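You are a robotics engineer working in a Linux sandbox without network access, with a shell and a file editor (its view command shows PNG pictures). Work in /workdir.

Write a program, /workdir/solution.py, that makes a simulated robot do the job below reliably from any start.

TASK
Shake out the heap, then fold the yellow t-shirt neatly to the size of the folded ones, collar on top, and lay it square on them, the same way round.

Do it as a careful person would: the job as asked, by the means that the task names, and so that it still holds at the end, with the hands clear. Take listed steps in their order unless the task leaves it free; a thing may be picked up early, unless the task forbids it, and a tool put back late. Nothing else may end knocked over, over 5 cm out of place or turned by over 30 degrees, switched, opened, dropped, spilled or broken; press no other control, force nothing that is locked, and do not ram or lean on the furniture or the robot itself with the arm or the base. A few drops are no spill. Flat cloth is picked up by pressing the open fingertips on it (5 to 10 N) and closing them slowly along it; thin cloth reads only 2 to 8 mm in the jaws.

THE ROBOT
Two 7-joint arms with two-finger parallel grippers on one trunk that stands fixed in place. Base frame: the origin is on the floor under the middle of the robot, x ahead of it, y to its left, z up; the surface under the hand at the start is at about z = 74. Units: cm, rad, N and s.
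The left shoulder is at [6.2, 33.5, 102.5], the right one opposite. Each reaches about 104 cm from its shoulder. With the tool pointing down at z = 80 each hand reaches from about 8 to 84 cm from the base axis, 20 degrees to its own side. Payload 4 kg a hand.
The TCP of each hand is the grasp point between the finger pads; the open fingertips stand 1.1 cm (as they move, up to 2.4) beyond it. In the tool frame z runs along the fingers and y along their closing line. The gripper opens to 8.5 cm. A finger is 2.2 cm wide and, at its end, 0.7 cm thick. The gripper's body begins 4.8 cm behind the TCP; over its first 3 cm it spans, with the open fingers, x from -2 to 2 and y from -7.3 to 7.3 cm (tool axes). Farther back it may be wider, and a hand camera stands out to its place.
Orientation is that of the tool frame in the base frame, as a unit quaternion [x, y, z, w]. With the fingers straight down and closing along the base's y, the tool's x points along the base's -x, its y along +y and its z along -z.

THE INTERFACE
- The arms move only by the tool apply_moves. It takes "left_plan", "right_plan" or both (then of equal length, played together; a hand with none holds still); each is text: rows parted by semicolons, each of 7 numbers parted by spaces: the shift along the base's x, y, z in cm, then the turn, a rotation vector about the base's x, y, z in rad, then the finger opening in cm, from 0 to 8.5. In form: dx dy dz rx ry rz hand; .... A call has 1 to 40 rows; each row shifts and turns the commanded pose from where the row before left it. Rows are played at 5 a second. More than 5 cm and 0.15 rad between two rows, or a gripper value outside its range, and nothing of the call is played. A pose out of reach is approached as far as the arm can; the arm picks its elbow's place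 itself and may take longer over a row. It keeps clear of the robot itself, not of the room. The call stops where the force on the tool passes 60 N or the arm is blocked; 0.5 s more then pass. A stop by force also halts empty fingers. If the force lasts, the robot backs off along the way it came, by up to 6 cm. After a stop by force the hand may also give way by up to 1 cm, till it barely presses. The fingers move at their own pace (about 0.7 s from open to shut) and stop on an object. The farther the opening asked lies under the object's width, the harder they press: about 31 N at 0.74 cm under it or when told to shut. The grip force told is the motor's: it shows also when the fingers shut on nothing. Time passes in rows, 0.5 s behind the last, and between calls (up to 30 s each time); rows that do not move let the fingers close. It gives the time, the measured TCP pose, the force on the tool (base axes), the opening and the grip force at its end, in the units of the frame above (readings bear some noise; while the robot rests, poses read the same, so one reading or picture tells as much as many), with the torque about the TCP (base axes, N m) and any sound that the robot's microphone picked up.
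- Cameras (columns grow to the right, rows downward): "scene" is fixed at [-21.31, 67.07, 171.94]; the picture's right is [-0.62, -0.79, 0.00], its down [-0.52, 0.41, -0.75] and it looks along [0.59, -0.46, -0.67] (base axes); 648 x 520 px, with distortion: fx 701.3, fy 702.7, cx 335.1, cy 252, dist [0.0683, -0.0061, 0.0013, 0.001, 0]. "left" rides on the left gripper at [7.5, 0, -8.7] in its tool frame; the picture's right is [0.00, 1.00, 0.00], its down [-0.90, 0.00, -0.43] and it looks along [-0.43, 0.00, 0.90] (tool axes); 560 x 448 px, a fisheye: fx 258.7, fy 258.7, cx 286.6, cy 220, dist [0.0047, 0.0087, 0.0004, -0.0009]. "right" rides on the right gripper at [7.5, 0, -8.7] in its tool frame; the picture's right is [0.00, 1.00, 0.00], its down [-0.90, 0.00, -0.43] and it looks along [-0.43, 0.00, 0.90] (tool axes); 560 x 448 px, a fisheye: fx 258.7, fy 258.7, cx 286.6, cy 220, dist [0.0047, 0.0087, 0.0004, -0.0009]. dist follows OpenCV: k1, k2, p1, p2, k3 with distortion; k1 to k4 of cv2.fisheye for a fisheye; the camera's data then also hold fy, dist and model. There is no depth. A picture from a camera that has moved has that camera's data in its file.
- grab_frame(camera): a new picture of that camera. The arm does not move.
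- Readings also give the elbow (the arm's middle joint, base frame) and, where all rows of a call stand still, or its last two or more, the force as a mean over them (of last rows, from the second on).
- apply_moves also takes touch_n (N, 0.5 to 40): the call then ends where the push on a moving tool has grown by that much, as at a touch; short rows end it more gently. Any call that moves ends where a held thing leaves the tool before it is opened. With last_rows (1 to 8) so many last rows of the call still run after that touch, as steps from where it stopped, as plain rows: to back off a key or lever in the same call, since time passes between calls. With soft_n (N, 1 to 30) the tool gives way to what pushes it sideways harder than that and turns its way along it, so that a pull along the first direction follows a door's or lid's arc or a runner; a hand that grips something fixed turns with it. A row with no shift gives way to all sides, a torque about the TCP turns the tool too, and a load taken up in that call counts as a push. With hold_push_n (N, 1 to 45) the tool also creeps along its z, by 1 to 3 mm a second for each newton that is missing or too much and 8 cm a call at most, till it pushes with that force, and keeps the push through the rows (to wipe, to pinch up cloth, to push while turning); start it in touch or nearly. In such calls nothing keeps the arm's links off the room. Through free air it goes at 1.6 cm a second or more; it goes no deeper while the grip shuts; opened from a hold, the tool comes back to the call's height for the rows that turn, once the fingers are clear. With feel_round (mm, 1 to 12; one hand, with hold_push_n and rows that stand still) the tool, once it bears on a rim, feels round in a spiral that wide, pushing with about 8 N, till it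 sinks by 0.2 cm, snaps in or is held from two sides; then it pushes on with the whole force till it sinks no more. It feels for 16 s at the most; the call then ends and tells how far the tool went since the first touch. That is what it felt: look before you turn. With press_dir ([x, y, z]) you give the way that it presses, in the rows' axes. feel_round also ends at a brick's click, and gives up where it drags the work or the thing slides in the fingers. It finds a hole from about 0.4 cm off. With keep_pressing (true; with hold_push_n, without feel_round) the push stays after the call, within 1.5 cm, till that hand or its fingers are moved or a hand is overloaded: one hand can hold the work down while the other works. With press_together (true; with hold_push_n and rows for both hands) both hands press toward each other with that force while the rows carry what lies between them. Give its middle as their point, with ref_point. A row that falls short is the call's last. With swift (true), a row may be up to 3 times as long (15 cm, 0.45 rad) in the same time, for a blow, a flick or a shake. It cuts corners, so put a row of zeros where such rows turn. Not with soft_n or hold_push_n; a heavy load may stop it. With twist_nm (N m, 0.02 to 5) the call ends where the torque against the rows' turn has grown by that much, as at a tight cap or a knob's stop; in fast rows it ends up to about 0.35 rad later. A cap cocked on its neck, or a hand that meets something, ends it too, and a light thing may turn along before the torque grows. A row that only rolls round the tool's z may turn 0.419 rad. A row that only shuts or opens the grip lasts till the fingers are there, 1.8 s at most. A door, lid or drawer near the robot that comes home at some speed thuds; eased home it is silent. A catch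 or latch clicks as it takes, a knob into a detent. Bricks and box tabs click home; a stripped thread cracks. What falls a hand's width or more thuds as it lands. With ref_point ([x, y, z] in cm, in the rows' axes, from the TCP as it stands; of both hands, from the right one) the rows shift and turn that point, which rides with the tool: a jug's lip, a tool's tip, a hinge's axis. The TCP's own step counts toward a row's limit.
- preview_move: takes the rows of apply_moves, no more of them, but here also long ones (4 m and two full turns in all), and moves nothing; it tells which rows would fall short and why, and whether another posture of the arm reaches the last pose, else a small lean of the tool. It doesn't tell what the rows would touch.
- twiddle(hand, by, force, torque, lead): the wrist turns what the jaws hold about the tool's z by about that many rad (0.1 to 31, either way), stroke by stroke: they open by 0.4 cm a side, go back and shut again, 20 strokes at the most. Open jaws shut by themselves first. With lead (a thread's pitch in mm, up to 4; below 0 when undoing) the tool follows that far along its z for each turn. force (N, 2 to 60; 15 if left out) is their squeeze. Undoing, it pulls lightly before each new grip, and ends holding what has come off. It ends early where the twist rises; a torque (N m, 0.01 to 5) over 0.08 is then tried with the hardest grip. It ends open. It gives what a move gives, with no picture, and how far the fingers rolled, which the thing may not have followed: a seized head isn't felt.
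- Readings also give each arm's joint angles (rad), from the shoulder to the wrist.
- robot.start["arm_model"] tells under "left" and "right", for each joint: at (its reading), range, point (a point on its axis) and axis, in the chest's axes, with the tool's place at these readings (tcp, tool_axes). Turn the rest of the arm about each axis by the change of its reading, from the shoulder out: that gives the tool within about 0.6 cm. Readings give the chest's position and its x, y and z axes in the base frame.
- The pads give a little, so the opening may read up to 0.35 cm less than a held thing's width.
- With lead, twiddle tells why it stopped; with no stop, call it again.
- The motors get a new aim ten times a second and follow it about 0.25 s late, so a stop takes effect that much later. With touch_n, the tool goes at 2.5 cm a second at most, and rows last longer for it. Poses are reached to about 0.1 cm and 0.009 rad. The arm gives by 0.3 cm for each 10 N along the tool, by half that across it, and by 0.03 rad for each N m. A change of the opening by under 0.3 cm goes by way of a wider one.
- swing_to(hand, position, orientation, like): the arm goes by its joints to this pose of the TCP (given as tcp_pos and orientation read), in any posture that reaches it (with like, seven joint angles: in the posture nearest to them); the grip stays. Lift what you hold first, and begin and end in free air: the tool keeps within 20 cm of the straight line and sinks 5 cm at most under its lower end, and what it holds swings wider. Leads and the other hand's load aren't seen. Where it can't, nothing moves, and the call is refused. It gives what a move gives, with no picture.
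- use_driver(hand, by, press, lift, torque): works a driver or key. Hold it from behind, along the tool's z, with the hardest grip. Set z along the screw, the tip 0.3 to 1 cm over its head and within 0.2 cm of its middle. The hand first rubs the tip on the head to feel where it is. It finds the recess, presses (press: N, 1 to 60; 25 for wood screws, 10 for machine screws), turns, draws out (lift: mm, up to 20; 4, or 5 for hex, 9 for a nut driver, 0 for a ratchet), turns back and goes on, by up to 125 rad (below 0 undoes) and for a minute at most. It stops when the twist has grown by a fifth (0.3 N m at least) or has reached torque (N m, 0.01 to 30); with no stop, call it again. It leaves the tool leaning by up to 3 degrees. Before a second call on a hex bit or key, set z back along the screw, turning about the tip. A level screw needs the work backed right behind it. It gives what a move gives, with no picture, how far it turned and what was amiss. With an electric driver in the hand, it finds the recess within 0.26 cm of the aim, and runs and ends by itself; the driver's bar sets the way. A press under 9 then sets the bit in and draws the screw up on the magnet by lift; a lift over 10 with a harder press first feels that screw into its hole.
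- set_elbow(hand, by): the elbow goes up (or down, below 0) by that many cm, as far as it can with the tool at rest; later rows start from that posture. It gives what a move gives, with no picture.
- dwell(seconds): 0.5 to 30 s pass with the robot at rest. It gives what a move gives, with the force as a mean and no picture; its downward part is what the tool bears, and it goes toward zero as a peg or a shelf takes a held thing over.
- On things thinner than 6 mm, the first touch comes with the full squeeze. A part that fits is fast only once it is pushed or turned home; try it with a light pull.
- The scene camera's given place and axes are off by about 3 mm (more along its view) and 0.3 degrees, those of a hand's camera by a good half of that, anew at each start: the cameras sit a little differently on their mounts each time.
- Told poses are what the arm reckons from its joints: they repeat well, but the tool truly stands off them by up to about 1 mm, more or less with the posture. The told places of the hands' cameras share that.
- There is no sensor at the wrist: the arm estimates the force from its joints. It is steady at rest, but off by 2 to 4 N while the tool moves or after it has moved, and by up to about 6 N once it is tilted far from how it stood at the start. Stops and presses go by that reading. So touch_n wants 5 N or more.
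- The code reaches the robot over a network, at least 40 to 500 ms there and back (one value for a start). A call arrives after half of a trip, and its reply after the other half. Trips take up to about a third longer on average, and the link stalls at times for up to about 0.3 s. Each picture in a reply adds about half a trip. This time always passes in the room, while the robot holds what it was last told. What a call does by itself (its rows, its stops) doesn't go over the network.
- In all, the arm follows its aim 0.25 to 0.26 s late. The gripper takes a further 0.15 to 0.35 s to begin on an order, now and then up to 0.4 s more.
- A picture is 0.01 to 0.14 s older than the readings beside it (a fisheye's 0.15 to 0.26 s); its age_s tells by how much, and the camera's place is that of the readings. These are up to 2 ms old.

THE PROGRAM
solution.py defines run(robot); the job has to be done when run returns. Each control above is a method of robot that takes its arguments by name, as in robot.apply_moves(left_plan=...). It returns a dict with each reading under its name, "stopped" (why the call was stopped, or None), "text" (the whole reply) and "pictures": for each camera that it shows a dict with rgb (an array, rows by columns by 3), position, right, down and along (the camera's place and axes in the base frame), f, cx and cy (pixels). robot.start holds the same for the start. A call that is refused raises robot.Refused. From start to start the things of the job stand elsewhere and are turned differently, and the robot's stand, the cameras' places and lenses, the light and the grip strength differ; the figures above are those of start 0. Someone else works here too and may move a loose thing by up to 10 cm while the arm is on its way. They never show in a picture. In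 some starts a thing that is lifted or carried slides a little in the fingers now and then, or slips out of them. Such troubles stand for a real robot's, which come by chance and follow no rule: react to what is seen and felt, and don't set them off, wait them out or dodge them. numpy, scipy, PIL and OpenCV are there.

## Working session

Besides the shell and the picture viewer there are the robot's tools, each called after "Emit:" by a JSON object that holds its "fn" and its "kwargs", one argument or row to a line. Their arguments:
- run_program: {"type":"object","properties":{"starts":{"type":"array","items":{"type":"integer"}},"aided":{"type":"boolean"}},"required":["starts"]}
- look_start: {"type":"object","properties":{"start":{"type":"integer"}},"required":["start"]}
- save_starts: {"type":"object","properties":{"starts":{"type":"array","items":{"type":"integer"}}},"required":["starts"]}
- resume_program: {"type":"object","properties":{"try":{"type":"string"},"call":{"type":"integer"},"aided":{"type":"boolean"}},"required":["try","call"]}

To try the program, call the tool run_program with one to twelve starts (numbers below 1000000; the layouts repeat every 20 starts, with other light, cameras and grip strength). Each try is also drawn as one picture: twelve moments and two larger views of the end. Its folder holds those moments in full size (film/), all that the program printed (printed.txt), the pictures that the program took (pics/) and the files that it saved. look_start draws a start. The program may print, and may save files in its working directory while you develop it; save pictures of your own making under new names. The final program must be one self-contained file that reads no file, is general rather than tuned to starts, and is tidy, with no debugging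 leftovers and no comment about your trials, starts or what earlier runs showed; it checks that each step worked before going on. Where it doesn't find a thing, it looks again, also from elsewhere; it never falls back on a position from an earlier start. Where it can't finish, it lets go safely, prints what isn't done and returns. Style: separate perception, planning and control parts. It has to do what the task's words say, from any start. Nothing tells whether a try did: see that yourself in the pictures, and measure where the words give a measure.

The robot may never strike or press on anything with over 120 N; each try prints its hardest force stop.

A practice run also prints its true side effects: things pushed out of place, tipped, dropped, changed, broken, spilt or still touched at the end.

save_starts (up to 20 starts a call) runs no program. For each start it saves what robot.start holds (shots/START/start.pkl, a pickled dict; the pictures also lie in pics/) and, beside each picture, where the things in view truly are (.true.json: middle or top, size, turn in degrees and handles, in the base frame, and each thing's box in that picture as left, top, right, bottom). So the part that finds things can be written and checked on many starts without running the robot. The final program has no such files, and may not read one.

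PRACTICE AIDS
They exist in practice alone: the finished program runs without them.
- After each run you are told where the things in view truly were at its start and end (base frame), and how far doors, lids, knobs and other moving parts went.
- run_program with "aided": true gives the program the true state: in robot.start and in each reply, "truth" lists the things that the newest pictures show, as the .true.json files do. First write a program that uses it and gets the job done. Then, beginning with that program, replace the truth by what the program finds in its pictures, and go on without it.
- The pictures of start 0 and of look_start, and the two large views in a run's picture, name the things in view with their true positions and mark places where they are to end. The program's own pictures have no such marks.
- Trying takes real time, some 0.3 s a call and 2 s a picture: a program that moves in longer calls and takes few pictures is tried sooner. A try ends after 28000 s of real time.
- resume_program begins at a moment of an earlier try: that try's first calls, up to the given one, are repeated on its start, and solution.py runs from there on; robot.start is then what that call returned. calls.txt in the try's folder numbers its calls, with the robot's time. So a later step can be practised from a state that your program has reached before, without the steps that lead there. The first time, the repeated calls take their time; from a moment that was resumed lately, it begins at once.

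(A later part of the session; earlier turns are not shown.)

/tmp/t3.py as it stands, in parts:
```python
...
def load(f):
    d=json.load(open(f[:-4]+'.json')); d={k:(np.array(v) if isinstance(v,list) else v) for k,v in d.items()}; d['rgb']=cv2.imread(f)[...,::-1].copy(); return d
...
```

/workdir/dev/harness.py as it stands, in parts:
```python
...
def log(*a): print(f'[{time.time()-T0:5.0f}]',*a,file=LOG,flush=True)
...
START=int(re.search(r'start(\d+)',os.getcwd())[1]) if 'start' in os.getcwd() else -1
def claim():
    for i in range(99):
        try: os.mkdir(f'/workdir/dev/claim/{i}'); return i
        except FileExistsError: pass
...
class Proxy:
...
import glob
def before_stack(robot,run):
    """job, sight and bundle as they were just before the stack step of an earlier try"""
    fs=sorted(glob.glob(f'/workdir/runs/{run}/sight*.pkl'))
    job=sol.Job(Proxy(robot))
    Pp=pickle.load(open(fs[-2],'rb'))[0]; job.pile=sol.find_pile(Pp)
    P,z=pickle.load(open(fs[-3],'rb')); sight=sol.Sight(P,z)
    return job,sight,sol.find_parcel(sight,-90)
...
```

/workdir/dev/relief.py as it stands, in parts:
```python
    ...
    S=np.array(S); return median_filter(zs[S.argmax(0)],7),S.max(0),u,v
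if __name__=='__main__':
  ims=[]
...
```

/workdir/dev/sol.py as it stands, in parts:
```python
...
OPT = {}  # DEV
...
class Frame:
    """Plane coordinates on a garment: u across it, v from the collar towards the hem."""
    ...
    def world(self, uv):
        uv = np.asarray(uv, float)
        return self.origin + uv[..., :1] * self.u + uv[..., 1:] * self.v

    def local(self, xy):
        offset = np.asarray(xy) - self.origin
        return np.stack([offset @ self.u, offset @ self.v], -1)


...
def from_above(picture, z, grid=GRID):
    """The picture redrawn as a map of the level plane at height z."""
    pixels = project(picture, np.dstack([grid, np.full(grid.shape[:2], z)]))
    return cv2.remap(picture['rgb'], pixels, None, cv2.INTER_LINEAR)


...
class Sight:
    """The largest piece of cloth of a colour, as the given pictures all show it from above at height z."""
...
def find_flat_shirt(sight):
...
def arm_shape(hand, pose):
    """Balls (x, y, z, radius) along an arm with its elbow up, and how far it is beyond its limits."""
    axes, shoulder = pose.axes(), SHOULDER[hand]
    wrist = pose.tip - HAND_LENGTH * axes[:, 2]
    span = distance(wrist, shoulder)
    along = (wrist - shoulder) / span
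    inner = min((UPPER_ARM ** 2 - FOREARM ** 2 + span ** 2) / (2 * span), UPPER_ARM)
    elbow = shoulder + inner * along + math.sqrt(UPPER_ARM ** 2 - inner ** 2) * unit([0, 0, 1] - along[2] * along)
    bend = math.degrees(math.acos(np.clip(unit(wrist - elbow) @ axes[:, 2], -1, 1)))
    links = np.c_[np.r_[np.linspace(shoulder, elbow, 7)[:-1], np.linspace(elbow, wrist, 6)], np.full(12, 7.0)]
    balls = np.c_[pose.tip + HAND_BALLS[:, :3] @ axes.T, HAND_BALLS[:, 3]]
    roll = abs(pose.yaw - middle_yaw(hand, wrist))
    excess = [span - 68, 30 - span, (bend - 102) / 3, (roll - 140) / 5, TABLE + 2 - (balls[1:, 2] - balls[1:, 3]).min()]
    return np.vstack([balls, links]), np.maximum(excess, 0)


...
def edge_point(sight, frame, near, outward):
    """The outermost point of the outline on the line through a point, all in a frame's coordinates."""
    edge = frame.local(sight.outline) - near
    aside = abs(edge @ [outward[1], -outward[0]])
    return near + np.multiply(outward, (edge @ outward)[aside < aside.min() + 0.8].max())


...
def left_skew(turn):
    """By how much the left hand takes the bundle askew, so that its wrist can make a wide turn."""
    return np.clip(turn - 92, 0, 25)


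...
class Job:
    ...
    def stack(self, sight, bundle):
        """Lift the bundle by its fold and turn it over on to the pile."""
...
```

View /tmp/c.png

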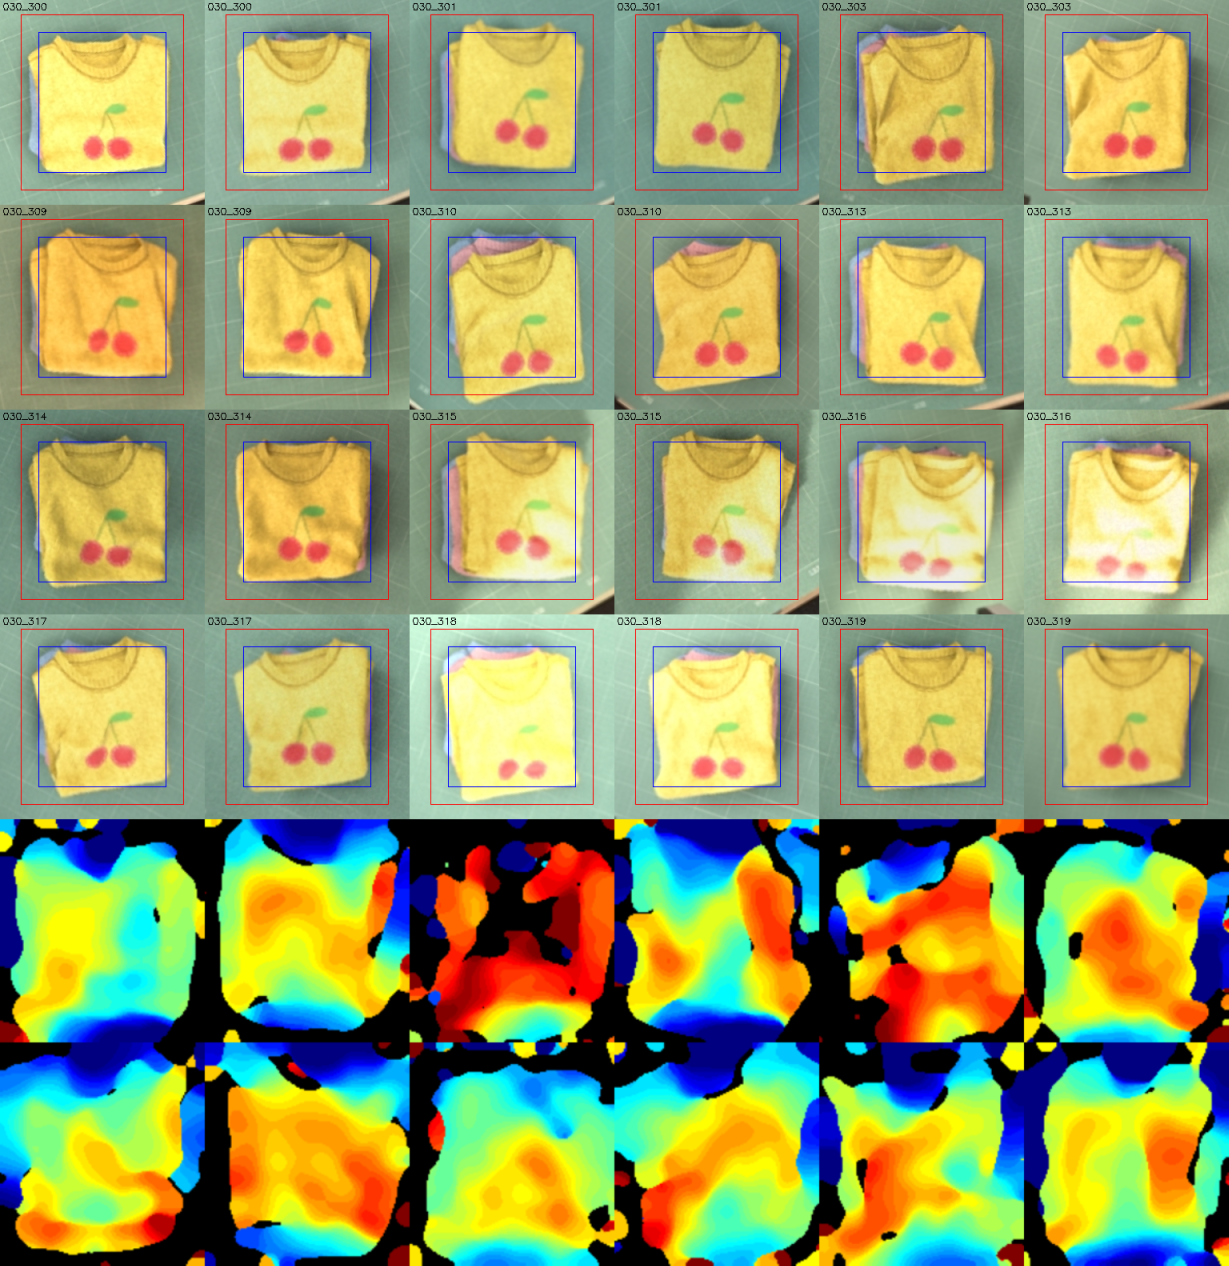

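```bash
cd /workdir; python3 - <<'EOF'
import pickle
s=pickle.load(open('shots/0/start.pkl','rb'))
for h in ('left','right'):
    m=s['arm_model'][h]
    print(h, m['range'])
EOF
for s in 322 330 337 327 335; do echo $s; grep -n -E "t=[0-9.]+ (stack|let_go/stack) " runs/038_start$s/log.txt | cut -c1-330 | tail -4; done; grep -n "" runs/038_start330/calls.txt | sed -n 115,124p | cut -c1-200
```

```text
left [[-3.05433, 3.05433], [-2.19911, 2.19911], [-3.05433, 3.05433], [0.03491, 2.53073], [-3.05433, 3.05433], [-2.04204, 2.04204], [-3.05433, 3.05433]]
right [[-3.05433, 3.05433], [-2.19911, 2.19911], [-3.05433, 3.05433], [0.03491, 2.53073], [-3.05433, 3.05433], [-2.04204, 2.04204], [-3.05433, 3.05433]]
322
237:[ 1856] #215 t=497.7 stack l:[ 57.3 -11.9  99. ] y-85 ln[  6 -13] F[-1 -1  0] o0.65 g21 e[ 26  11 132] q0.8,0.8,0.5,-2.1 r:[ 62.8 -25.   98.8] y-60 ln[-3 11] F[-2  2 -1] o0.49 g33 e[ 36 -45 129] q-0.3,0.9,-1.0,1.7 
238:[ 1872] #216 t=500.9 stack l:[ 38.6 -22.8  81.9] y-85 ln[-14 -19] F[-1 -2  0] o0.65 g21 e[ 26   6 128] q1.0,0.9,0.3,-2.1 r:[ 44.2 -35.7  81.9] y-60 ln[1 7] F[0 1 0] o0.49 g33 e[ 23 -55 134] q-0.9,0.7,-1.1,1.5 
239:[ 1883] #217 t=503.0 let_go/stack l:[ 38.5 -22.8  82. ] y-85 ln[-14 -19] F[-1 -1  0] o3.51 g0 e[ 26   6 128] q1.0,0.9,0.3,-2.1 r:[ 44.2 -35.7  82.1] y-60 ln[1 7] F[-1  1 -2] o3.48 g0 e[ 23 -55 134] q-0.9,0.7,-1.1,1.6 
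240:[ 1887] #218 t=504.8 let_go/stack l:[ 37.2 -23.5  93.1] y-85 ln[-14 -19] F[-1  0 -1] o3.51 g0 e[ 23   8 132] q1.0,0.8,0.3,-2.3 r:[ 42.8 -36.5  93. ] y-60 ln[1 7] F[0 0 0] o3.48 g0 e[ 16 -53 138] q-1.1,0.6,-1.3,1.7 
330
136:[ 1154] #122 t=250.4 stack l:[53.8 -7.4 99.7] y-78 ln[  4 -13] F[ 2 -2  0] o0.65 g18 e[ 26  18 136] q0.7,0.6,0.1,-2.3 r:[ 60.3 -20.1  99.6] y-54 ln[-4 12] F[-2  2  0] o0.6 g12 e[ 39 -46 126] q-0.4,1.0,-1.4,1.5 
137:[ 1185] #123 t=254.1 stack l:[ 36.4 -20.4  81.7] y-78 ln[-21 -25] F[ 0 -1  0] o0.65 g18 e[ 33  14 128] q0.6,0.9,-0.2,-2.2 r:[ 43.1 -32.7  81.7] y-54 ln[-1  4] F[1 2 0] o0.6 g12 e[ 28 -61 125] q-0.9,1.0,-1.4,1.2 
138:[ 1195] #124 t=255.4 let_go/stack l:[ 36.5 -20.4  82. ] y-78 ln[-21 -25] F[0 0 0] o3.51 g0 e[ 33  14 129] q0.6,0.9,-0.2,-2.2 r:[ 43.1 -32.7  81.9] y-54 ln[-1  4] F[0 1 0] o3.48 g0 e[ 28 -61 125] q-0.9,1.0,-1.4,1.2 
139:[ 1204] #125 t=257.1 let_go/stack l:[ 35.2 -21.3  93. ] y-78 ln[-21 -25] F[ 0 -1  0] o3.51 g0 e[ 29  15 133] q0.7,0.8,-0.2,-2.4 r:[ 41.8 -33.6  93. ] y-54 ln[-1  4] F[ 0 -1 -1] o3.48 g0 e[ 22 -60 130] q-1.0,0.9,-1.6,1.4 
337
138:[ 1122] #124 t=230.6 stack l:[58.8 -7.8 99.9] y-86 ln[  3 -13] F[0 0 2] o0.68 g18 e[ 30  17 133] q0.6,0.8,0.1,-2.2 r:[ 63.4 -21.2  99.3] y-64 ln[-2 13] F[-1  2 -1] o0.65 g17 e[ 38 -44 128] q-0.3,0.9,-1.2,1.5 
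139:[ 1144] #125 t=233.5 stack l:[ 39.3 -17.4  82. ] y-86 ln[ -8 -17] F[1 1 2] o0.68 g18 e[ 28  12 132] q0.8,0.8,-0.1,-2.3 r:[ 43.9 -30.5  82.1] y-64 ln[ 0 10] F[1 1 0] o0.65 g18 e[ 26 -57 131] q-0.8,0.8,-1.2,1.3 
140:[ 1152] #126 t=234.9 let_go/stack l:[ 39.4 -17.4  82.2] y-86 ln[ -8 -17] F[-3  3  4] o3.47 g0 e[ 28  12 132] q0.8,0.8,-0.1,-2.3 r:[ 44.  -30.5  82.3] y-64 ln[ 0 10] F[ 2  0 -2] o3.54 g0 e[ 26 -57 131] q-0.8,0.8,-1.2,1.3 
141:[ 1159] #127 t=236.4 let_go/stack l:[ 38.  -18.   93.1] y-86 ln[ -8 -17] F[-2  1  2] o3.47 g0 e[ 24  14 136] q0.8,0.7,-0.0,-2.4 r:[ 42.6 -31.1  93.3] y-64 ln[ 0 10] F[-1  1 -1] o3.54 g0 e[ 19 -56 135] q-1.0,0.7,-1.5,1.4 
327
90:[  870] #83 t=180.8 stack l:[ 57.  -16.8  99.2] y-89 ln[  9 -16] F[ 0 -2  0] o0.68 g25 e[ 29  14 132] q0.7,0.8,-0.0,-2.3 r:[ 60.2 -30.4  99. ] y-71 ln[-3  9] F[1 2 3] o0.52 g25 e[ 36 -52 125] q-0.5,1.0,-1.5,1.3 
91:[  905] #84 t=184.6 stack l:[ 36.5 -24.6  81.9] y-89 ln[-13 -18] F[ 0 -1  0] o0.65 g25 e[ 30   9 128] q0.8,0.9,-0.2,-2.3 r:[ 39.8 -38.   81.9] y-70 ln[1 8] F[0 1 1] o0.52 g25 e[ 21 -68 121] q-1.1,1.1,-1.6,1.0 
92:[  918] #85 t=186.1 let_go/stack l:[ 36.4 -24.5  82.1] y-89 ln[-14 -18] F[0 0 1] o3.56 g0 e[ 30   9 128] q0.8,0.9,-0.2,-2.4 r:[ 39.8 -38.   82.2] y-70 ln[1 8] F[-1  1  2] o3.51 g0 e[ 21 -68 121] q-1.1,1.1,-1.6,1.0 
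93:[  928] #86 t=188.5 let_go/stack l:[ 35.  -25.   93.1] y-89 ln[-13 -18] F[ 2 -1  1] o3.56 g0 e[ 26  11 132] q0.8,0.8,-0.2,-2.5 r:[ 38.4 -38.5  93.2] y-70 ln[1 8] F[0 0 2] o3.51 g0 e[ 16 -66 126] q-1.2,1.0,-1.8,1.1 
335
124:[ 1276] #111 t=255.2 stack l:[ 57.5 -27.   99.2] y-119 ln[ 15 -27] F[ 0 -1 -2] o0.43 g43 e[ 29  12 131] q0.8,0.8,-0.1,-1.8 r:[ 50.9 -38.6  99.1] y-119 ln[4 9] F[1 1 0] o0.55 g42 e[ 23 -61 129] q-1.0,0.9,-1.6,0.5 
125:[ 1303] #112 t=259.3 stack l:[ 38.8 -16.5  81.6] y-120 ln[ -5 -15] F[ 0 -2  0] o0.43 g43 e[ 28  14 132] q0.7,0.8,-0.2,-1.8 r:[ 31.9 -27.9  81.8] y-119 ln[-3 15] F[ 1  2 -2] o0.55 g43 e[ 23 -63 126] q-1.0,1.0,-1.5,-0.0 
126:[ 1313] #113 t=260.8 let_go/stack l:[ 38.8 -16.5  81.9] y-120 ln[ -5 -15] F[ 0 -2  0] o3.51 g0 e[ 28  14 132] q0.7,0.8,-0.2,-1.8 r:[ 31.9 -27.8  81.9] y-119 ln[-3 15] F[ 1  1 -2] o3.47 g0 e[ 23 -63 126] q-1.0,1.0,-1.5,-0.0 
127:[ 1315] #114 t=262.6 let_go/stack l:[ 37.5 -15.8  92.9] y-120 ln[ -5 -15] F[-3 -1  0] o3.51 g0 e[ 24  17 137] q0.8,0.6,-0.2,-1.9 r:[ 30.6 -27.1  93. ] y-119 ln[-3 15] F[ 2  1 -2] o3.47 g0 e[ 17 -63 130] q-1.2,0.9,-1.9,0.1 
115:115 235.9 s apply_moves
116:116 236.1 s grab_frame
117:117 236.4 s grab_frame
118:118 239.3 s apply_moves
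119:119 240.8 s apply_moves
120:120 242.4 s apply_moves
121:121 244.5 s apply_moves
122:122 250.4 s apply_moves
123:123 254.1 s apply_moves
124:124 255.4 s apply_moves
```

```bash
cd /workdir; python3 - <<'EOF'
import re
s=open('dev/sol.py').read()
s=s.replace("(roll - 140) / 5","(roll - OPT.get('roll', 140)) / 5")
s=s.replace("return np.clip(turn - 92, 0, 25)","return np.clip(turn - OPT.get('skew0', 92), 0, 25)")
open('dev/sol.py','w').write(s)
h=open('dev/harness.py').read()
h=h.replace("def before_stack(robot,run):","def before_stack(robot,run,back=0):").replace("    job=sol.Job(Proxy(robot))\n    Pp","    fs=fs[:len(fs)-back]\n    job=sol.Job(Proxy(robot))\n    Pp")
open('dev/harness.py','w').write(h)
EOF
for s in 322 330 337 327; do echo $s; grep -n -E "sight|>>> (pile|parcel|error)|pinch/take_bundle " runs/038_start$s/log.txt | tail -12 | cut -c1-150; done
cat > solution.py <<'EOF'
import sys; sys.path.insert(0,'/workdir/dev')
from harness import *
def run(robot):
    v=claim()
    job,sight,bundle=before_stack(robot,f'038_start{START}',1)
    sol.OPT.update([dict(skew0=200,roll=200),dict(skew0=200,roll=165),dict(skew0=200,roll=200)][v]); log('VARIANT',v,sol.OPT)
    try:
        job.stack(sight,bundle)
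    except sol.Setback as s: log('SETBACK',s)
EOF
rm -rf dev/claim/*
```

```text
322
218:[ 1733] sight 17
219:[ 1733] >>> parcel Parcel(frame=Frame(origin=array([44.1, 36.1]), angle=np.float64(264.52137864257446)), size=array([17.4, 37.2]), jut=np.float64(
228:[ 1781] sight 18
229:[ 1781] >>> parcel Parcel(frame=Frame(origin=array([43.9, 35.5]), angle=np.float64(265.02137864257446)), size=array([18.2, 18.9]), jut=np.float64(
231:[ 1785] sight 19
232:[ 1785] >>> pile (Frame(origin=array([ 45.8, -26.7]), angle=np.float64(-150.11191777659278)), array([17.9, 19.9]), np.float64(77.57085248358662))
233:[ 1788] #211 t=484.7 pinch/take_bundle l:[49.3 17.2 87. ] y-210 ln[-12   7] F[-1  0  0] o4.64 g0 e[ 30  22 135] q0.5,0.7,0.1,0.2 r:[35.8 17.9 87.2
234:[ 1791] #212 t=486.5 pinch/take_bundle l:[49.3 17.2 74.3] y-210 ln[-12   7] F[-2  0  5] o4.64 g0 e[ 35  19 129] q0.5,0.9,0.1,0.2 r:[35.8 18.4 74.6
242:[ 1891] sight 20
243:[ 1891] >>> error 2.080801002828064
249:[ 1956] sight 21
250:[ 1956] >>> error 2.2242481651663013
330
117:[  995] sight 8
118:[  995] >>> parcel Parcel(frame=Frame(origin=array([43.1, 34.9]), angle=np.float64(275.7196941371989)), size=array([17.7, 38.9]), jut=np.float64(0
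127:[ 1070] sight 9
128:[ 1070] >>> parcel Parcel(frame=Frame(origin=array([43.6, 36.1]), angle=np.float64(275.2196941371989)), size=array([18. , 19.6]), jut=np.float64(0
130:[ 1074] sight 10
131:[ 1074] >>> pile (Frame(origin=array([ 43.8, -23.5]), angle=np.float64(-143.36901190693223)), array([18.1, 19.8]), np.float64(77.50553523757614))
132:[ 1076] #118 t=239.3 pinch/take_bundle l:[52.3 18.2 86.9] y-200 ln[-13   5] F[-1  1 -1] o4.63 g0 e[ 35  29 133] q0.2,0.8,-0.3,-0.1 r:[38.6 17.  87
133:[ 1080] #119 t=240.8 pinch/take_bundle l:[52.3 17.8 74.3] y-200 ln[-13   5] F[-1  2  4] o4.63 g0 e[ 39  27 127] q0.2,0.9,-0.2,-0.1 r:[38.8 17.1 74
141:[ 1209] sight 11
142:[ 1209] >>> error 2.292322627813167
148:[ 1276] sight 12
149:[ 1277] >>> error 2.3334898090196123
337
119:[  961] sight 8
120:[  961] >>> parcel Parcel(frame=Frame(origin=array([45.6, 34.9]), angle=np.float64(272.87886946901756)), size=array([17.2, 38.2]), jut=np.float64(
129:[ 1047] sight 9
130:[ 1047] >>> parcel Parcel(frame=Frame(origin=array([46.3, 36.1]), angle=np.float64(271.87886946901756)), size=array([17.7, 19.5]), jut=np.float64(
132:[ 1051] sight 10
133:[ 1051] >>> pile (Frame(origin=array([ 46.2, -21.7]), angle=np.float64(-153.5811007175696)), array([17.7, 19.7]), np.float64(77.63181709191298))
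134:[ 1053] #120 t=220.2 pinch/take_bundle l:[53.8 17.7 87. ] y-201 ln[-13   5] F[-3  1  1] o4.56 g0 e[ 36  28 132] q0.2,0.8,-0.3,-0.1 r:[40.3 17.2 87
135:[ 1058] #121 t=221.6 pinch/take_bundle l:[53.8 17.7 74.3] y-201 ln[-13   5] F[-2  0  4] o4.59 g0 e[ 40  27 126] q0.2,1.0,-0.2,-0.1 r:[40.4 17.3 74
143:[ 1163] sight 11
144:[ 1163] >>> error 2.1311038650571135
150:[ 1247] sight 12
151:[ 1247] >>> error 2.282838504516299
327
71:[  688] sight 5
72:[  688] >>> parcel Parcel(frame=Frame(origin=array([46.2, 35.1]), angle=np.float64(269.6904592629908)), size=array([16.5, 38.8]), jut=np.float64(0.
81:[  775] sight 6
82:[  775] >>> parcel Parcel(frame=Frame(origin=array([46.6, 35. ]), angle=np.float64(268.6904592629908)), size=array([16.9, 19. ]), jut=np.float64(0.
84:[  781] sight 7
85:[  781] >>> pile (Frame(origin=array([ 43.1, -29.4]), angle=np.float64(-160.45776846445455)), array([17.7, 19.8]), np.float64(77.63788884503045))
86:[  784] #79 t=169.5 pinch/take_bundle l:[52.9 16.3 86.9] y-200 ln[-14   5] F[1 0 0] o4.63 g0 e[ 36  29 132] q0.2,0.8,-0.4,-0.2 r:[39.7 17.  87.3] y
87:[  790] #80 t=171.2 pinch/take_bundle l:[53.2 16.7 74.3] y-200 ln[-13   5] F[-1  0  5] o4.63 g0 e[ 40  28 126] q0.2,1.0,-0.3,-0.2 r:[39.7 17.2 74.4
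95:[  934] sight 8
96:[  934] >>> error 1.2524529560634523
102:[ 1012] sight 9
103:[ 1012] >>> error 1.8114589650806927
```

Emit:
{"fn": "resume_program", "kwargs": {
  "try": "038_start330",
  "call": 117
}}

```text
start 330: the program ran to its end; ended at 263 s after 11 calls; force stops 0; side effects: none; picture: runs/039_start330/film.png
truly, at the start (base frame, cm): yellow t-shirt middle [45.2, 14.6, 77.4], its own corners (two of the hem, then the upper outer ends) [[54.8, 17.7, 74.3], [45.6, 18.1, 74.1], [38.3, 21.8, 74.4], [48.6, 5.1, 74.1]], the middle of its top edge [35.7, 10.6, 75.1], 23% lying open; folded pink t-shirt middle [43.9, -23.6, 77.0], turned -53.0 degrees; folded blue t-shirt middle [43.8, -23.4, 75.0], turned -55.0 degrees
truly, at the end (base frame, cm): yellow t-shirt middle [43.3, -24.3, 79.6], its own corners (two of the hem, then the upper outer ends) [[47.6, -13.5, 79.0], [55.3, -25.0, 78.8], [46.9, -21.5, 79.6], [40.9, -25.0, 80.1]], the middle of its top edge [51.8, -19.1, 78.3], 30% lying open; folded pink t-shirt middle [43.9, -23.6, 77.0], turned -53.0 degrees; folded blue t-shirt middle [43.8, -23.4, 75.0], turned -55.0 degrees
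```

Emit:
{"fn": "resume_program", "kwargs": {
  "try": "038_start330",
  "call": 117
}}

```text
start 330: the program ran to its end; ended at 262 s after 11 calls; force stops 0; side effects: none; picture: runs/040_start330/film.png
truly, at the start (base frame, cm): yellow t-shirt middle [45.2, 14.6, 77.4], its own corners (two of the hem, then the upper outer ends) [[54.8, 17.7, 74.3], [45.6, 18.1, 74.1], [38.3, 21.8, 74.4], [48.6, 5.1, 74.1]], the middle of its top edge [35.7, 10.6, 75.1], 23% lying open; folded pink t-shirt middle [43.9, -23.6, 77.0], turned -53.0 degrees; folded blue t-shirt middle [43.8, -23.4, 75.0], turned -55.0 degrees
truly, at the end (base frame, cm): yellow t-shirt middle [42.7, -24.2, 79.5], its own corners (two of the hem, then the upper outer ends) [[45.1, -12.7, 79.0], [55.0, -22.8, 78.4], [46.4, -21.1, 79.8], [40.3, -24.6, 80.3]], the middle of its top edge [51.1, -18.7, 78.7], 30% lying open; folded pink t-shirt middle [43.9, -23.6, 77.0], turned -53.0 degrees; folded blue t-shirt middle [43.8, -23.4, 75.0], turned -55.0 degrees
```

```bash
cd /workdir; for d in runs/039* runs/040*; do echo $d; grep -E "VARIANT|SETBACK|>>> error|t=[0-9.]+ (stack|let_go/stack|pinch/take_bundle/stack) " $d/log.txt | cut -c1-330; done; python3 dev/relief.py 039 040;  python3 dev/ends.py 039 040; python3 - <<'EOF'
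import cv2,numpy as np
a=cv2.imread('/tmp/a.png'); b=cv2.imread('/tmp/b.png')
b=cv2.resize(b,(int(b.shape[1]*a.shape[0]/b.shape[0]),a.shape[0]))
cv2.imwrite('/tmp/c.png',np.hstack([a,b]))
EOF
```

```text
runs/039_start330
[  776] VARIANT 0 {'skew0': 200, 'roll': 200}
[  794] #3 t=243.2 pinch/take_bundle/stack l:[51.9 18.  74.5] y-175 ln[-14  -1] F[-1  1  9] o4.68 g2 e[ 39  28 128] q0.2,0.9,-0.2,-0.4 r:[38.7 17.3 74.5] y-175 ln[20  2] F[-2  1  8] o4.73 g2 e[ 27  -7 128] q0.9,0.9,-0.4,-1.8 
[  811] #4 t=245.2 pinch/take_bundle/stack l:[52.  19.2 74.8] y-175 ln[-14  -1] F[ 0  1 10] o0.6 g42 e[ 39  29 129] q0.1,0.9,-0.2,-0.4 r:[38.7 18.4 74.8] y-175 ln[20  2] F[-1 -1  9] o0.65 g26 e[ 27  -6 127] q0.9,0.9,-0.4,-1.8 
[  861] #5 t=251.2 stack l:[52.7 -8.5 99.7] y-54 ln[  8 -13] F[0 0 1] o0.52 g42 e[ 23  17 137] q0.8,0.6,0.2,-2.8 r:[ 60.5 -19.7  99.5] y-53 ln[-7 13] F[-2  1  0] o0.52 g42 e[ 40 -45 124] q-0.3,1.1,-1.5,1.5 
[  890] #6 t=254.8 stack l:[ 35.4 -21.6  81.8] y-54 ln[  8 -12] F[0 1 1] o0.52 g42 e[ 12   3 132] q1.4,0.8,0.5,-2.9 r:[ 42.9 -32.4  81.8] y-53 ln[-8 12] F[-1  2 -1] o0.52 g42 e[ 29 -64 120] q-0.9,1.2,-1.5,1.4 
[  899] #7 t=256.1 let_go/stack l:[ 35.4 -21.6  82.1] y-54 ln[  8 -12] F[1 1 0] o3.56 g0 e[ 12   3 132] q1.4,0.8,0.5,-2.9 r:[ 43.  -32.4  82.1] y-53 ln[-8 12] F[-1  1 -1] o3.51 g0 e[ 29 -64 120] q-0.9,1.2,-1.5,1.4 
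[  908] #8 t=258.4 let_go/stack l:[ 34.1 -22.5  92.9] y-54 ln[  8 -12] F[0 2 2] o3.51 g0 e[  9   6 135] q1.5,0.7,0.7,-3.0 r:[ 41.7 -33.3  93. ] y-53 ln[-8 12] F[ 0 -1 -1] o3.51 g0 e[ 25 -63 125] q-1.0,1.0,-1.7,1.4 
[  914] >>> error 1.6378174747373109
runs/040_start330
[    1] VARIANT 1 {'skew0': 200, 'roll': 165}
[   19] #3 t=243.3 pinch/take_bundle/stack l:[51.9 18.  74.6] y-175 ln[-14  -1] F[-2  0 10] o4.68 g2 e[ 39  28 128] q0.2,0.9,-0.2,-0.4 r:[38.7 17.3 74.5] y-175 ln[20  2] F[-1  2  9] o4.73 g2 e[ 27  -7 128] q0.9,0.9,-0.4,-1.8 
[   33] #4 t=245.3 pinch/take_bundle/stack l:[51.9 19.2 74.8] y-175 ln[-14  -1] F[ 0  2 10] o0.65 g42 e[ 39  29 129] q0.1,0.9,-0.2,-0.4 r:[38.8 18.4 74.9] y-175 ln[20  2] F[ 1 -1  9] o0.57 g42 e[ 27  -6 127] q0.9,0.9,-0.4,-1.8 
[   80] #5 t=251.3 stack l:[52.8 -8.7 99.7] y-53 ln[  7 -14] F[0 2 1] o0.57 g42 e[ 23  17 138] q0.8,0.6,0.2,-2.8 r:[ 60.2 -19.5  99.4] y-54 ln[-7 13] F[-1  1  0] o0.52 g41 e[ 40 -45 124] q-0.3,1.1,-1.5,1.5 
[  110] #6 t=255.0 stack l:[ 35.5 -21.5  81.8] y-53 ln[-21 -30] F[1 0 0] o0.57 g42 e[ 32  14 129] q0.7,0.9,-0.2,-2.5 r:[ 42.9 -32.3  81.8] y-54 ln[-5 10] F[-1  1 -1] o0.52 g42 e[ 28 -64 121] q-0.9,1.1,-1.5,1.3 
[  119] #7 t=256.3 let_go/stack l:[ 35.4 -21.5  81.9] y-53 ln[-21 -30] F[ 2  0 -1] o3.56 g0 e[ 32  14 129] q0.7,0.9,-0.2,-2.5 r:[ 42.9 -32.3  82. ] y-53 ln[-5 10] F[-1  1 -1] o3.51 g0 e[ 28 -64 121] q-0.9,1.1,-1.5,1.3 
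[  128] #8 t=257.9 let_go/stack l:[ 34.2 -22.4  93. ] y-53 ln[-21 -30] F[1 1 2] o3.56 g0 e[ 27  15 134] q0.7,0.7,-0.1,-2.7 r:[ 41.8 -33.2  93. ] y-53 ln[-5 10] F[ 0  0 -1] o3.51 g0 e[ 24 -63 126] q-1.0,1.0,-1.7,1.4 
[  132] >>> error 2.012491851822549
039_start330 seen 100% [79.5 81.  81.7] sd 0.63
040_start330 seen 100% [79.6 81.  81.4] sd 0.59
039_start330 c 37.0 lo [ -9.5 -10.3] hi [10.3 10. ] ext [19.8 20.3] box [17.9 19.1] [0.7 0.1] -4 top 80.8
040_start330 c 37.0 lo [-10.1 -10.2] hi [10.  10.3] ext [20.1 20.5] box [18.7 18.6] [0.2 0.3] 4 top 80.8
```

View /tmp/c.png

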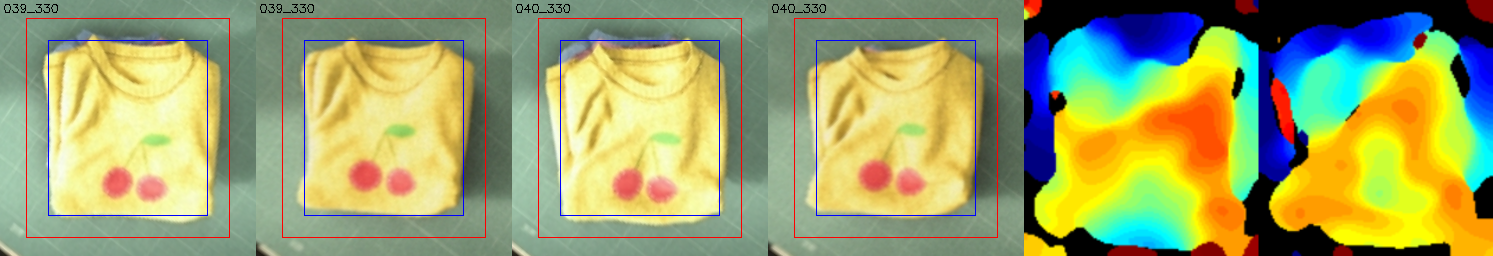

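```bash
cd /workdir; python3 - <<'EOF'
import sys,glob,pickle,re; sys.path.insert(0,'/workdir/dev')
from sol import *
ims=[]
for s in (322,330,337,327,328,325):
    fs=sorted(glob.glob(f'runs/038_start{s}/sight*.pkl'))
    row=[]
    for f in (fs[-6],fs[-5],fs[-4]):
        P,z=pickle.load(open(f,'rb')); k=6
        v,u=np.mgrid[-3:42:1/k,-21:21:1/k]
        F=Frame(np.array([45.5,36.]),-90)
        row.append(from_above(P[0],z,F.world(np.dstack([u,v])))[...,::-1])
    im=np.vstack(row).copy(); cv2.putText(im,str(s),(3,14),0,.5,(0,0,0),1); ims.append(im)
cv2.imwrite('/tmp/c.png',np.hstack(ims))
EOF
```

```text
(no output)
```

View /tmp/c.png

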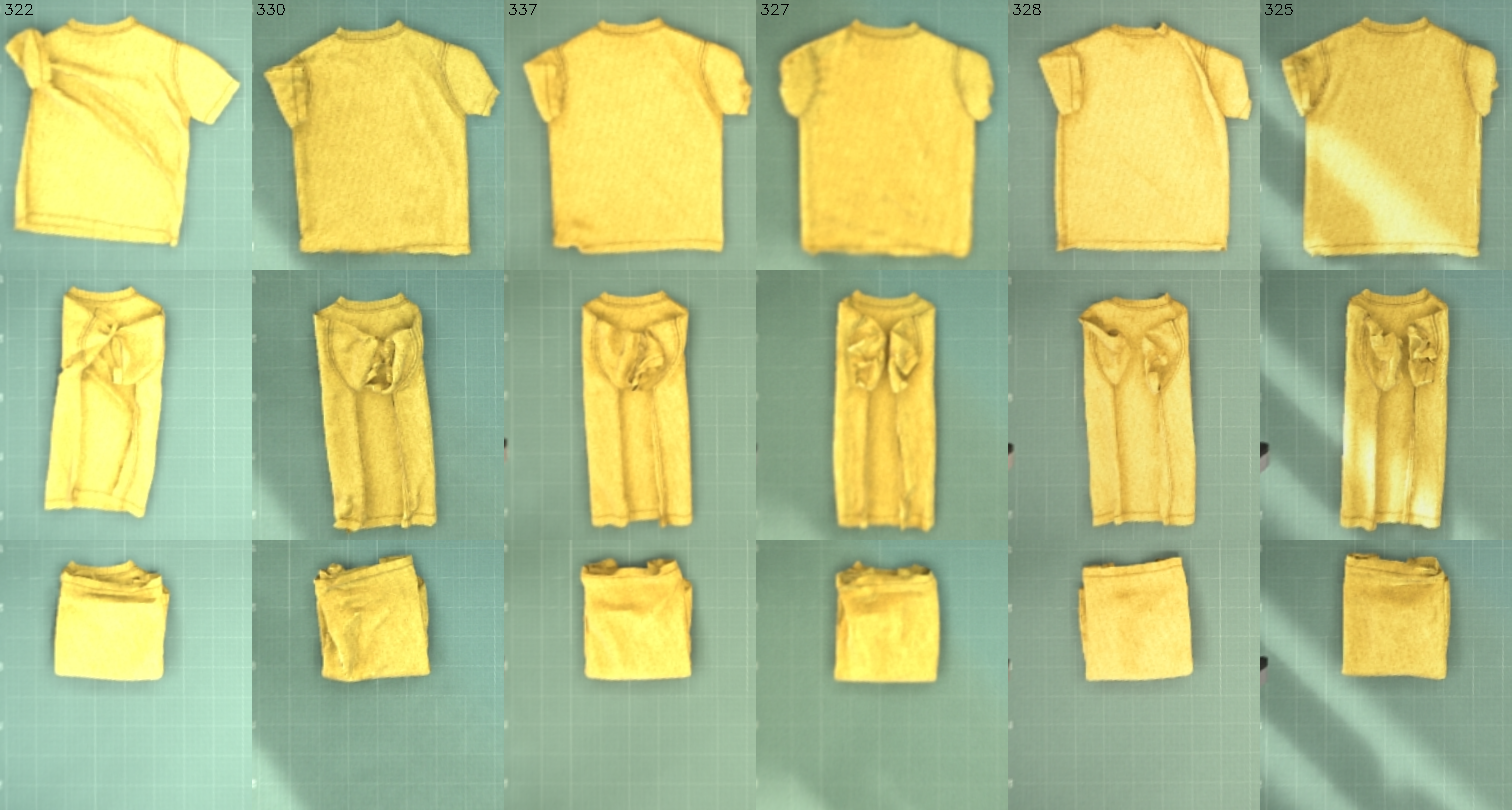

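```bash
cd /workdir; grep -n -E "sight|>>> (pile|parcel|error)" runs/038_start322/log.txt | sed -n 9,22p | cut -c1-120; python3 - <<'EOF'
import sys,glob,pickle,re; sys.path.insert(0,'/workdir/dev')
from sol import *
ims=[]
for s in (324,326,331,332,335,338):
    fs=sorted(glob.glob(f'runs/038_start{s}/sight*.pkl'))
    row=[]
    b=2 if s==338 else 0
    for f in (fs[-6-b],fs[-5-b],fs[-4-b]):
        P,z=pickle.load(open(f,'rb')); k=5.2
        v,u=np.mgrid[-3:42:1/k,-21:21:1/k]
        F=Frame(np.array([45.5,36.]),-90)
        row.append(from_above(P[0],z,F.world(np.dstack([u,v])))[...,::-1])
    im=np.vstack(row).copy(); cv2.putText(im,str(s),(3,14),0,.5,(0,0,0),1); ims.append(im)
fs=sorted(glob.glob(f'runs/038_start322/sight*.pkl')); row=[]
for f,F in ((fs[8],F),(fs[9],F),(fs[11],Frame(Frame(np.array([45.8,-26.7]),-149).world([0,-20]),-149))):
    P,z=pickle.load(open(f,'rb')); row.append(from_above(P[0],z,F.world(np.dstack([u,v])))[...,::-1])
ims.append(np.vstack(row))
cv2.imwrite('/tmp/c.png',np.hstack(ims))
EOF
```

```text
100:[  833] sight 7
118:[  987] sight 8
119:[  987] >>> parcel Parcel(frame=Frame(origin=array([48.1, 36. ]), angle=np.float64(268.20504526480727)), size=array(
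128:[ 1057] sight 9
129:[ 1057] >>> parcel Parcel(frame=Frame(origin=array([48.6, 36.6]), angle=np.float64(266.70504526480727)), size=array(
131:[ 1061] sight 10
132:[ 1062] >>> pile (Frame(origin=array([ 45.8, -26.7]), angle=np.float64(-149.97521091648233)), array([17.9, 19.9]), n
142:[ 1246] sight 11
143:[ 1246] >>> error 3.124789688167482
148:[ 1252] sight 12
150:[ 1256] sight 13
166:[ 1392] sight 14
183:[ 1525] sight 15
201:[ 1661] sight 16
```

View /tmp/c.png

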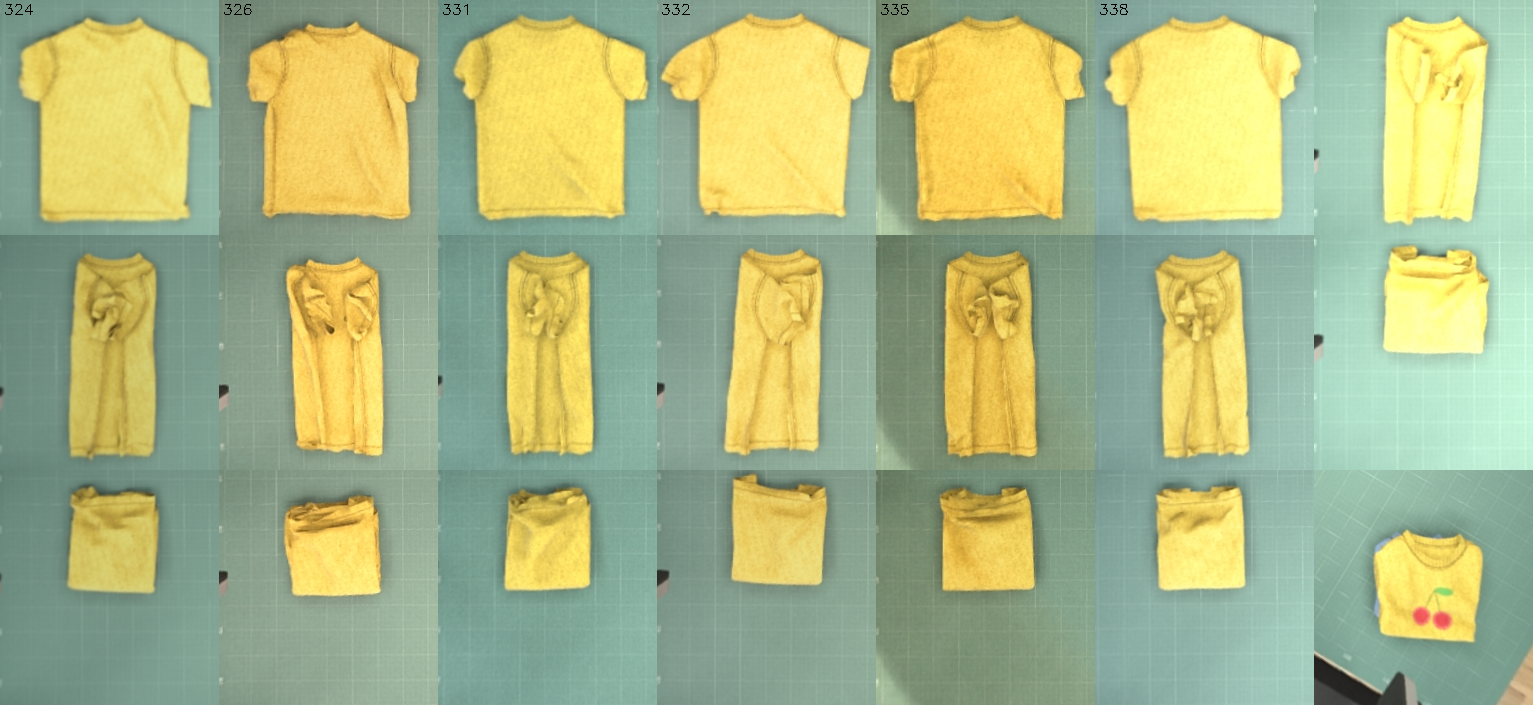

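```bash
cd /workdir; cat > dev/widths.py <<'EOF'
import sys,glob,pickle,re; sys.path.insert(0,'/workdir/dev')
from sol import *
from multiprocessing import Pool
np.set_printoptions(precision=1,suppress=True,linewidth=200)
def one(d):
    L=open(d+'/log.txt').read().split('\n'); out=[]; last=None; flat=None
    for i,l in enumerate(L):
        m=re.search(r'\] sight (\d+)',l)
        if m: last=int(m[1])
        if '>>> see' in l: flat=last; first=True
        if '>>> parcel' in l and first:
            first=False
            S=Sight(*pickle.load(open(f'{d}/sight{flat:02d}.pkl','rb'))); F=find_flat_shirt(S); T=Sight(*pickle.load(open(f'{d}/sight{last:02d}.pkl','rb')))
            for side in (1,-1):
                cloth=F.frame.local(S.points)*[side,1]; up=cloth[cloth[:,1]<24]; v=up[up[:,0]>up[:,0].max()-3,1].mean()
                p=abs(edge_point(S,F.frame,[0,v],[side,0])[0]); hp=abs(edge_point(S,F.frame,[0,35],[side,0])[0])
                area=(up[:,0]>14.3).sum()/25
                e=[abs(edge_point(T,F.frame,[0,w],[side,0])[0]) for w in (6,10,15,20,27,34)]
                out.append((int(d.split('/')[-1][:3]),int(d.split('start')[-1]),side,v,p,area,hp,*e))
    return out
if __name__=='__main__':
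    R=np.array([r for o in Pool(8).map(one,[d for r in sys.argv[1:] for d in sorted(glob.glob(f'/workdir/runs/{r}_*'))]) for r in o])
    np.save('/tmp/w.npy',R)
    for side in (1,-1):
        A=R[R[:,2]==side]; print(A[np.lexsort((A[:,4],A[:,0]))])
EOF
python3 dev/widths.py 030 038; grep -n "width / 2" dev/sol_030.py
```

```text
[[ 30.  316.    1.   10.6  16.6  28.7  14.1   7.7   7.6   7.9   6.8   8.2   8.9]
 [ 30.  318.    1.   11.5  17.2  28.1  14.1   8.7   8.6   8.5   8.4   8.5   8.7]
 [ 30.  301.    1.    9.8  17.5  32.   14.2   8.3   8.3   8.3   8.7   9.    8.8]
 [ 30.  309.    1.   11.5  17.7  35.9  14.3   8.    8.1   8.2   8.5   8.8   8.7]
 [ 30.  300.    1.   11.2  17.7  37.9  14.4   8.1   8.3   8.    8.    7.9   7.8]
 [ 30.  313.    1.   10.3  17.9  40.9  14.6   7.7   7.7   7.7   7.9   7.8   7.9]
 [ 30.  319.    1.    9.1  18.   29.2  14.2   8.5   8.7   8.6   8.8   9.3   8.9]
 [ 30.  310.    1.   10.9  18.3  34.5  14.    9.4   9.3   8.7   8.9   8.7   8.3]
 [ 30.  313.    1.   10.6  18.4  37.   13.3   7.9   8.    7.9   8.2   8.4   7.6]
 [ 30.  310.    1.   11.3  18.7  41.8  14.4   8.3   7.9   8.2   8.4   8.5   8.3]
 [ 30.  303.    1.   11.2  18.7  40.6  14.2   8.6   8.7   8.5   8.6   8.5   8.2]
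 [ 30.  315.    1.   10.1  18.9  47.3  13.9   7.5   7.7   7.7   7.9   8.3   8.5]
 [ 30.  317.    1.   11.7  19.5  38.6  14.3   8.6   8.5   8.5   8.7   8.7   8.5]
 [ 30.  314.    1.   12.5  19.8  56.1  14.3   8.5   8.4   8.4   8.6   8.9   8.9]
 [ 38.  326.    1.   12.3  15.6  13.8  14.    8.5   8.5   8.8   9.    8.9   8.6]
 [ 38.  325.    1.   11.9  16.8  25.4  14.7   8.6   8.9   8.7   8.9   8.9   8.7]
 [ 38.  332.    1.    9.8  17.3  31.7  14.1   8.5   8.7   8.6   8.8   8.9   9.1]
 [ 38.  327.    1.   11.4  17.4  33.2  14.4   7.8   7.8   7.7   8.2   8.3   8.2]
 [ 38.  335.    1.   11.4  17.5  37.2  14.    8.2   8.3   8.1   8.6   8.7   8.8]
 [ 38.  324.    1.   11.6  17.9  38.4  14.6   7.5   7.6   7.3   7.7   8.1   8.1]
 [ 38.  328.    1.   11.3  18.   37.8  14.5   8.    8.    8.2   8.4   8.9   8.9]
 [ 38.  322.    1.   10.9  18.2  35.   14.4  10.4  10.2   9.9   9.9   9.5   8.9]
 [ 38.  331.    1.   11.3  18.5  46.4  14.2   7.7   7.7   7.7   7.9   8.2   8.4]
 [ 38.  338.    1.   10.2  18.8  43.2  14.4   7.7   7.7   7.7   8.    7.9   7.8]
 [ 38.  337.    1.   11.8  19.3  48.   14.2   8.9   8.4   8.4   8.7   8.8   8.8]
 [ 38.  322.    1.   10.   20.1  48.8  13.9   7.9   8.4   8.4   8.9   9.    8.7]
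 [ 38.  330.    1.   12.4  20.4  54.3  14.1   8.1   7.9   8.2   8.5   8.6   8.6]]
[[ 30.  309.   -1.   12.   14.5   9.   14.5   9.9   9.7   9.4   9.1   9.    8.5]
 [ 30.  318.   -1.   10.6  16.   17.1  14.3   8.5   8.6   8.5   8.4   8.5   8.6]
 [ 30.  316.   -1.   10.9  16.6  25.6  13.9   8.1   8.2   8.1   8.2   8.4   7.9]
 [ 30.  310.   -1.    9.7  16.9  21.7  14.6   9.1   9.    8.8   8.7   8.4   8.1]
 [ 30.  313.   -1.   11.9  17.3  32.4  13.3   8.3   8.4   8.6   8.9   9.3   9.3]
 [ 30.  300.   -1.    8.9  17.3  23.2  14.4   8.9   8.9   8.6   8.6   8.5   8.2]
 [ 30.  315.   -1.   10.7  17.7  34.6  13.9   7.7   8.1   8.1   8.5   8.9   9.1]
 [ 30.  310.   -1.    9.1  18.1  38.9  14.    7.4   7.8   7.9   8.1   8.1   8. ]
 [ 30.  301.   -1.   10.7  18.3  42.5  14.    7.3   7.5   7.7   8.1   8.    7.8]
 [ 30.  319.   -1.   11.9  18.3  49.2  14.3   7.4   7.4   7.6   7.8   8.    8.1]
 [ 30.  317.   -1.    9.8  18.5  48.   14.3   7.6   7.5   7.9   8.1   8.3   7.9]
 [ 30.  313.   -1.    9.8  18.7  40.4  14.4   7.6   7.6   7.8   8.    8.2   8.4]
 [ 30.  303.   -1.   10.4  19.2  43.7  14.    7.2   7.4   7.5   7.8   7.7   7.2]
 [ 30.  314.   -1.   10.3  22.2  71.6  14.4   8.5   8.6   8.8   8.8   8.7   8.3]
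 [ 38.  328.   -1.   10.5  15.8  16.3  14.3  10.    9.6   9.6   9.5   8.9   8.7]
 [ 38.  326.   -1.    9.8  17.   25.2  14.4   9.3   9.    8.6   8.5   8.3   8. ]
 [ 38.  337.   -1.    9.6  17.6  30.6  14.1   8.8   9.1   9.    8.9   8.5   8.2]
 [ 38.  330.   -1.    9.3  17.9  30.2  14.4  10.1   9.9   9.6   9.6   9.2   8.7]
 [ 38.  322.   -1.    9.4  17.9  34.2  14.3   9.    9.1   8.9   8.8   8.9   8.7]
 [ 38.  327.   -1.    9.7  18.   38.6  14.3   8.5   8.6   8.7   8.9   8.8   8.5]
 [ 38.  331.   -1.   10.2  18.5  36.9  14.2   8.3   8.5   8.3   8.3   8.6   8.2]
 [ 38.  324.   -1.   10.6  18.6  45.   13.9   8.1   8.1   8.5   8.5   8.5   8.5]
 [ 38.  322.   -1.    7.2  18.7  22.9  13.7   9.5   9.2   8.7   8.9   8.8   8.5]
 [ 38.  338.   -1.   10.8  18.8  43.1  14.4   8.5   8.1   7.9   8.1   8.6   8.6]
 [ 38.  335.   -1.   10.6  18.9  49.9  14.3   8.4   8.5   8.6   8.8   8.9   8.6]
 [ 38.  325.   -1.    9.6  18.9  41.7  14.5   8.5   8.3   8.4   8.2   7.9   8.3]
 [ 38.  332.   -1.   12.2  22.   69.4  14.    7.7   7.8   7.9   8.1   8.5   8.6]]
624:    for hand, v, line, z in (('left', sleeve, width / 2 - 0.5, 1.3), ('right', hem, width / 2 - 1.0, 1.0)):
```

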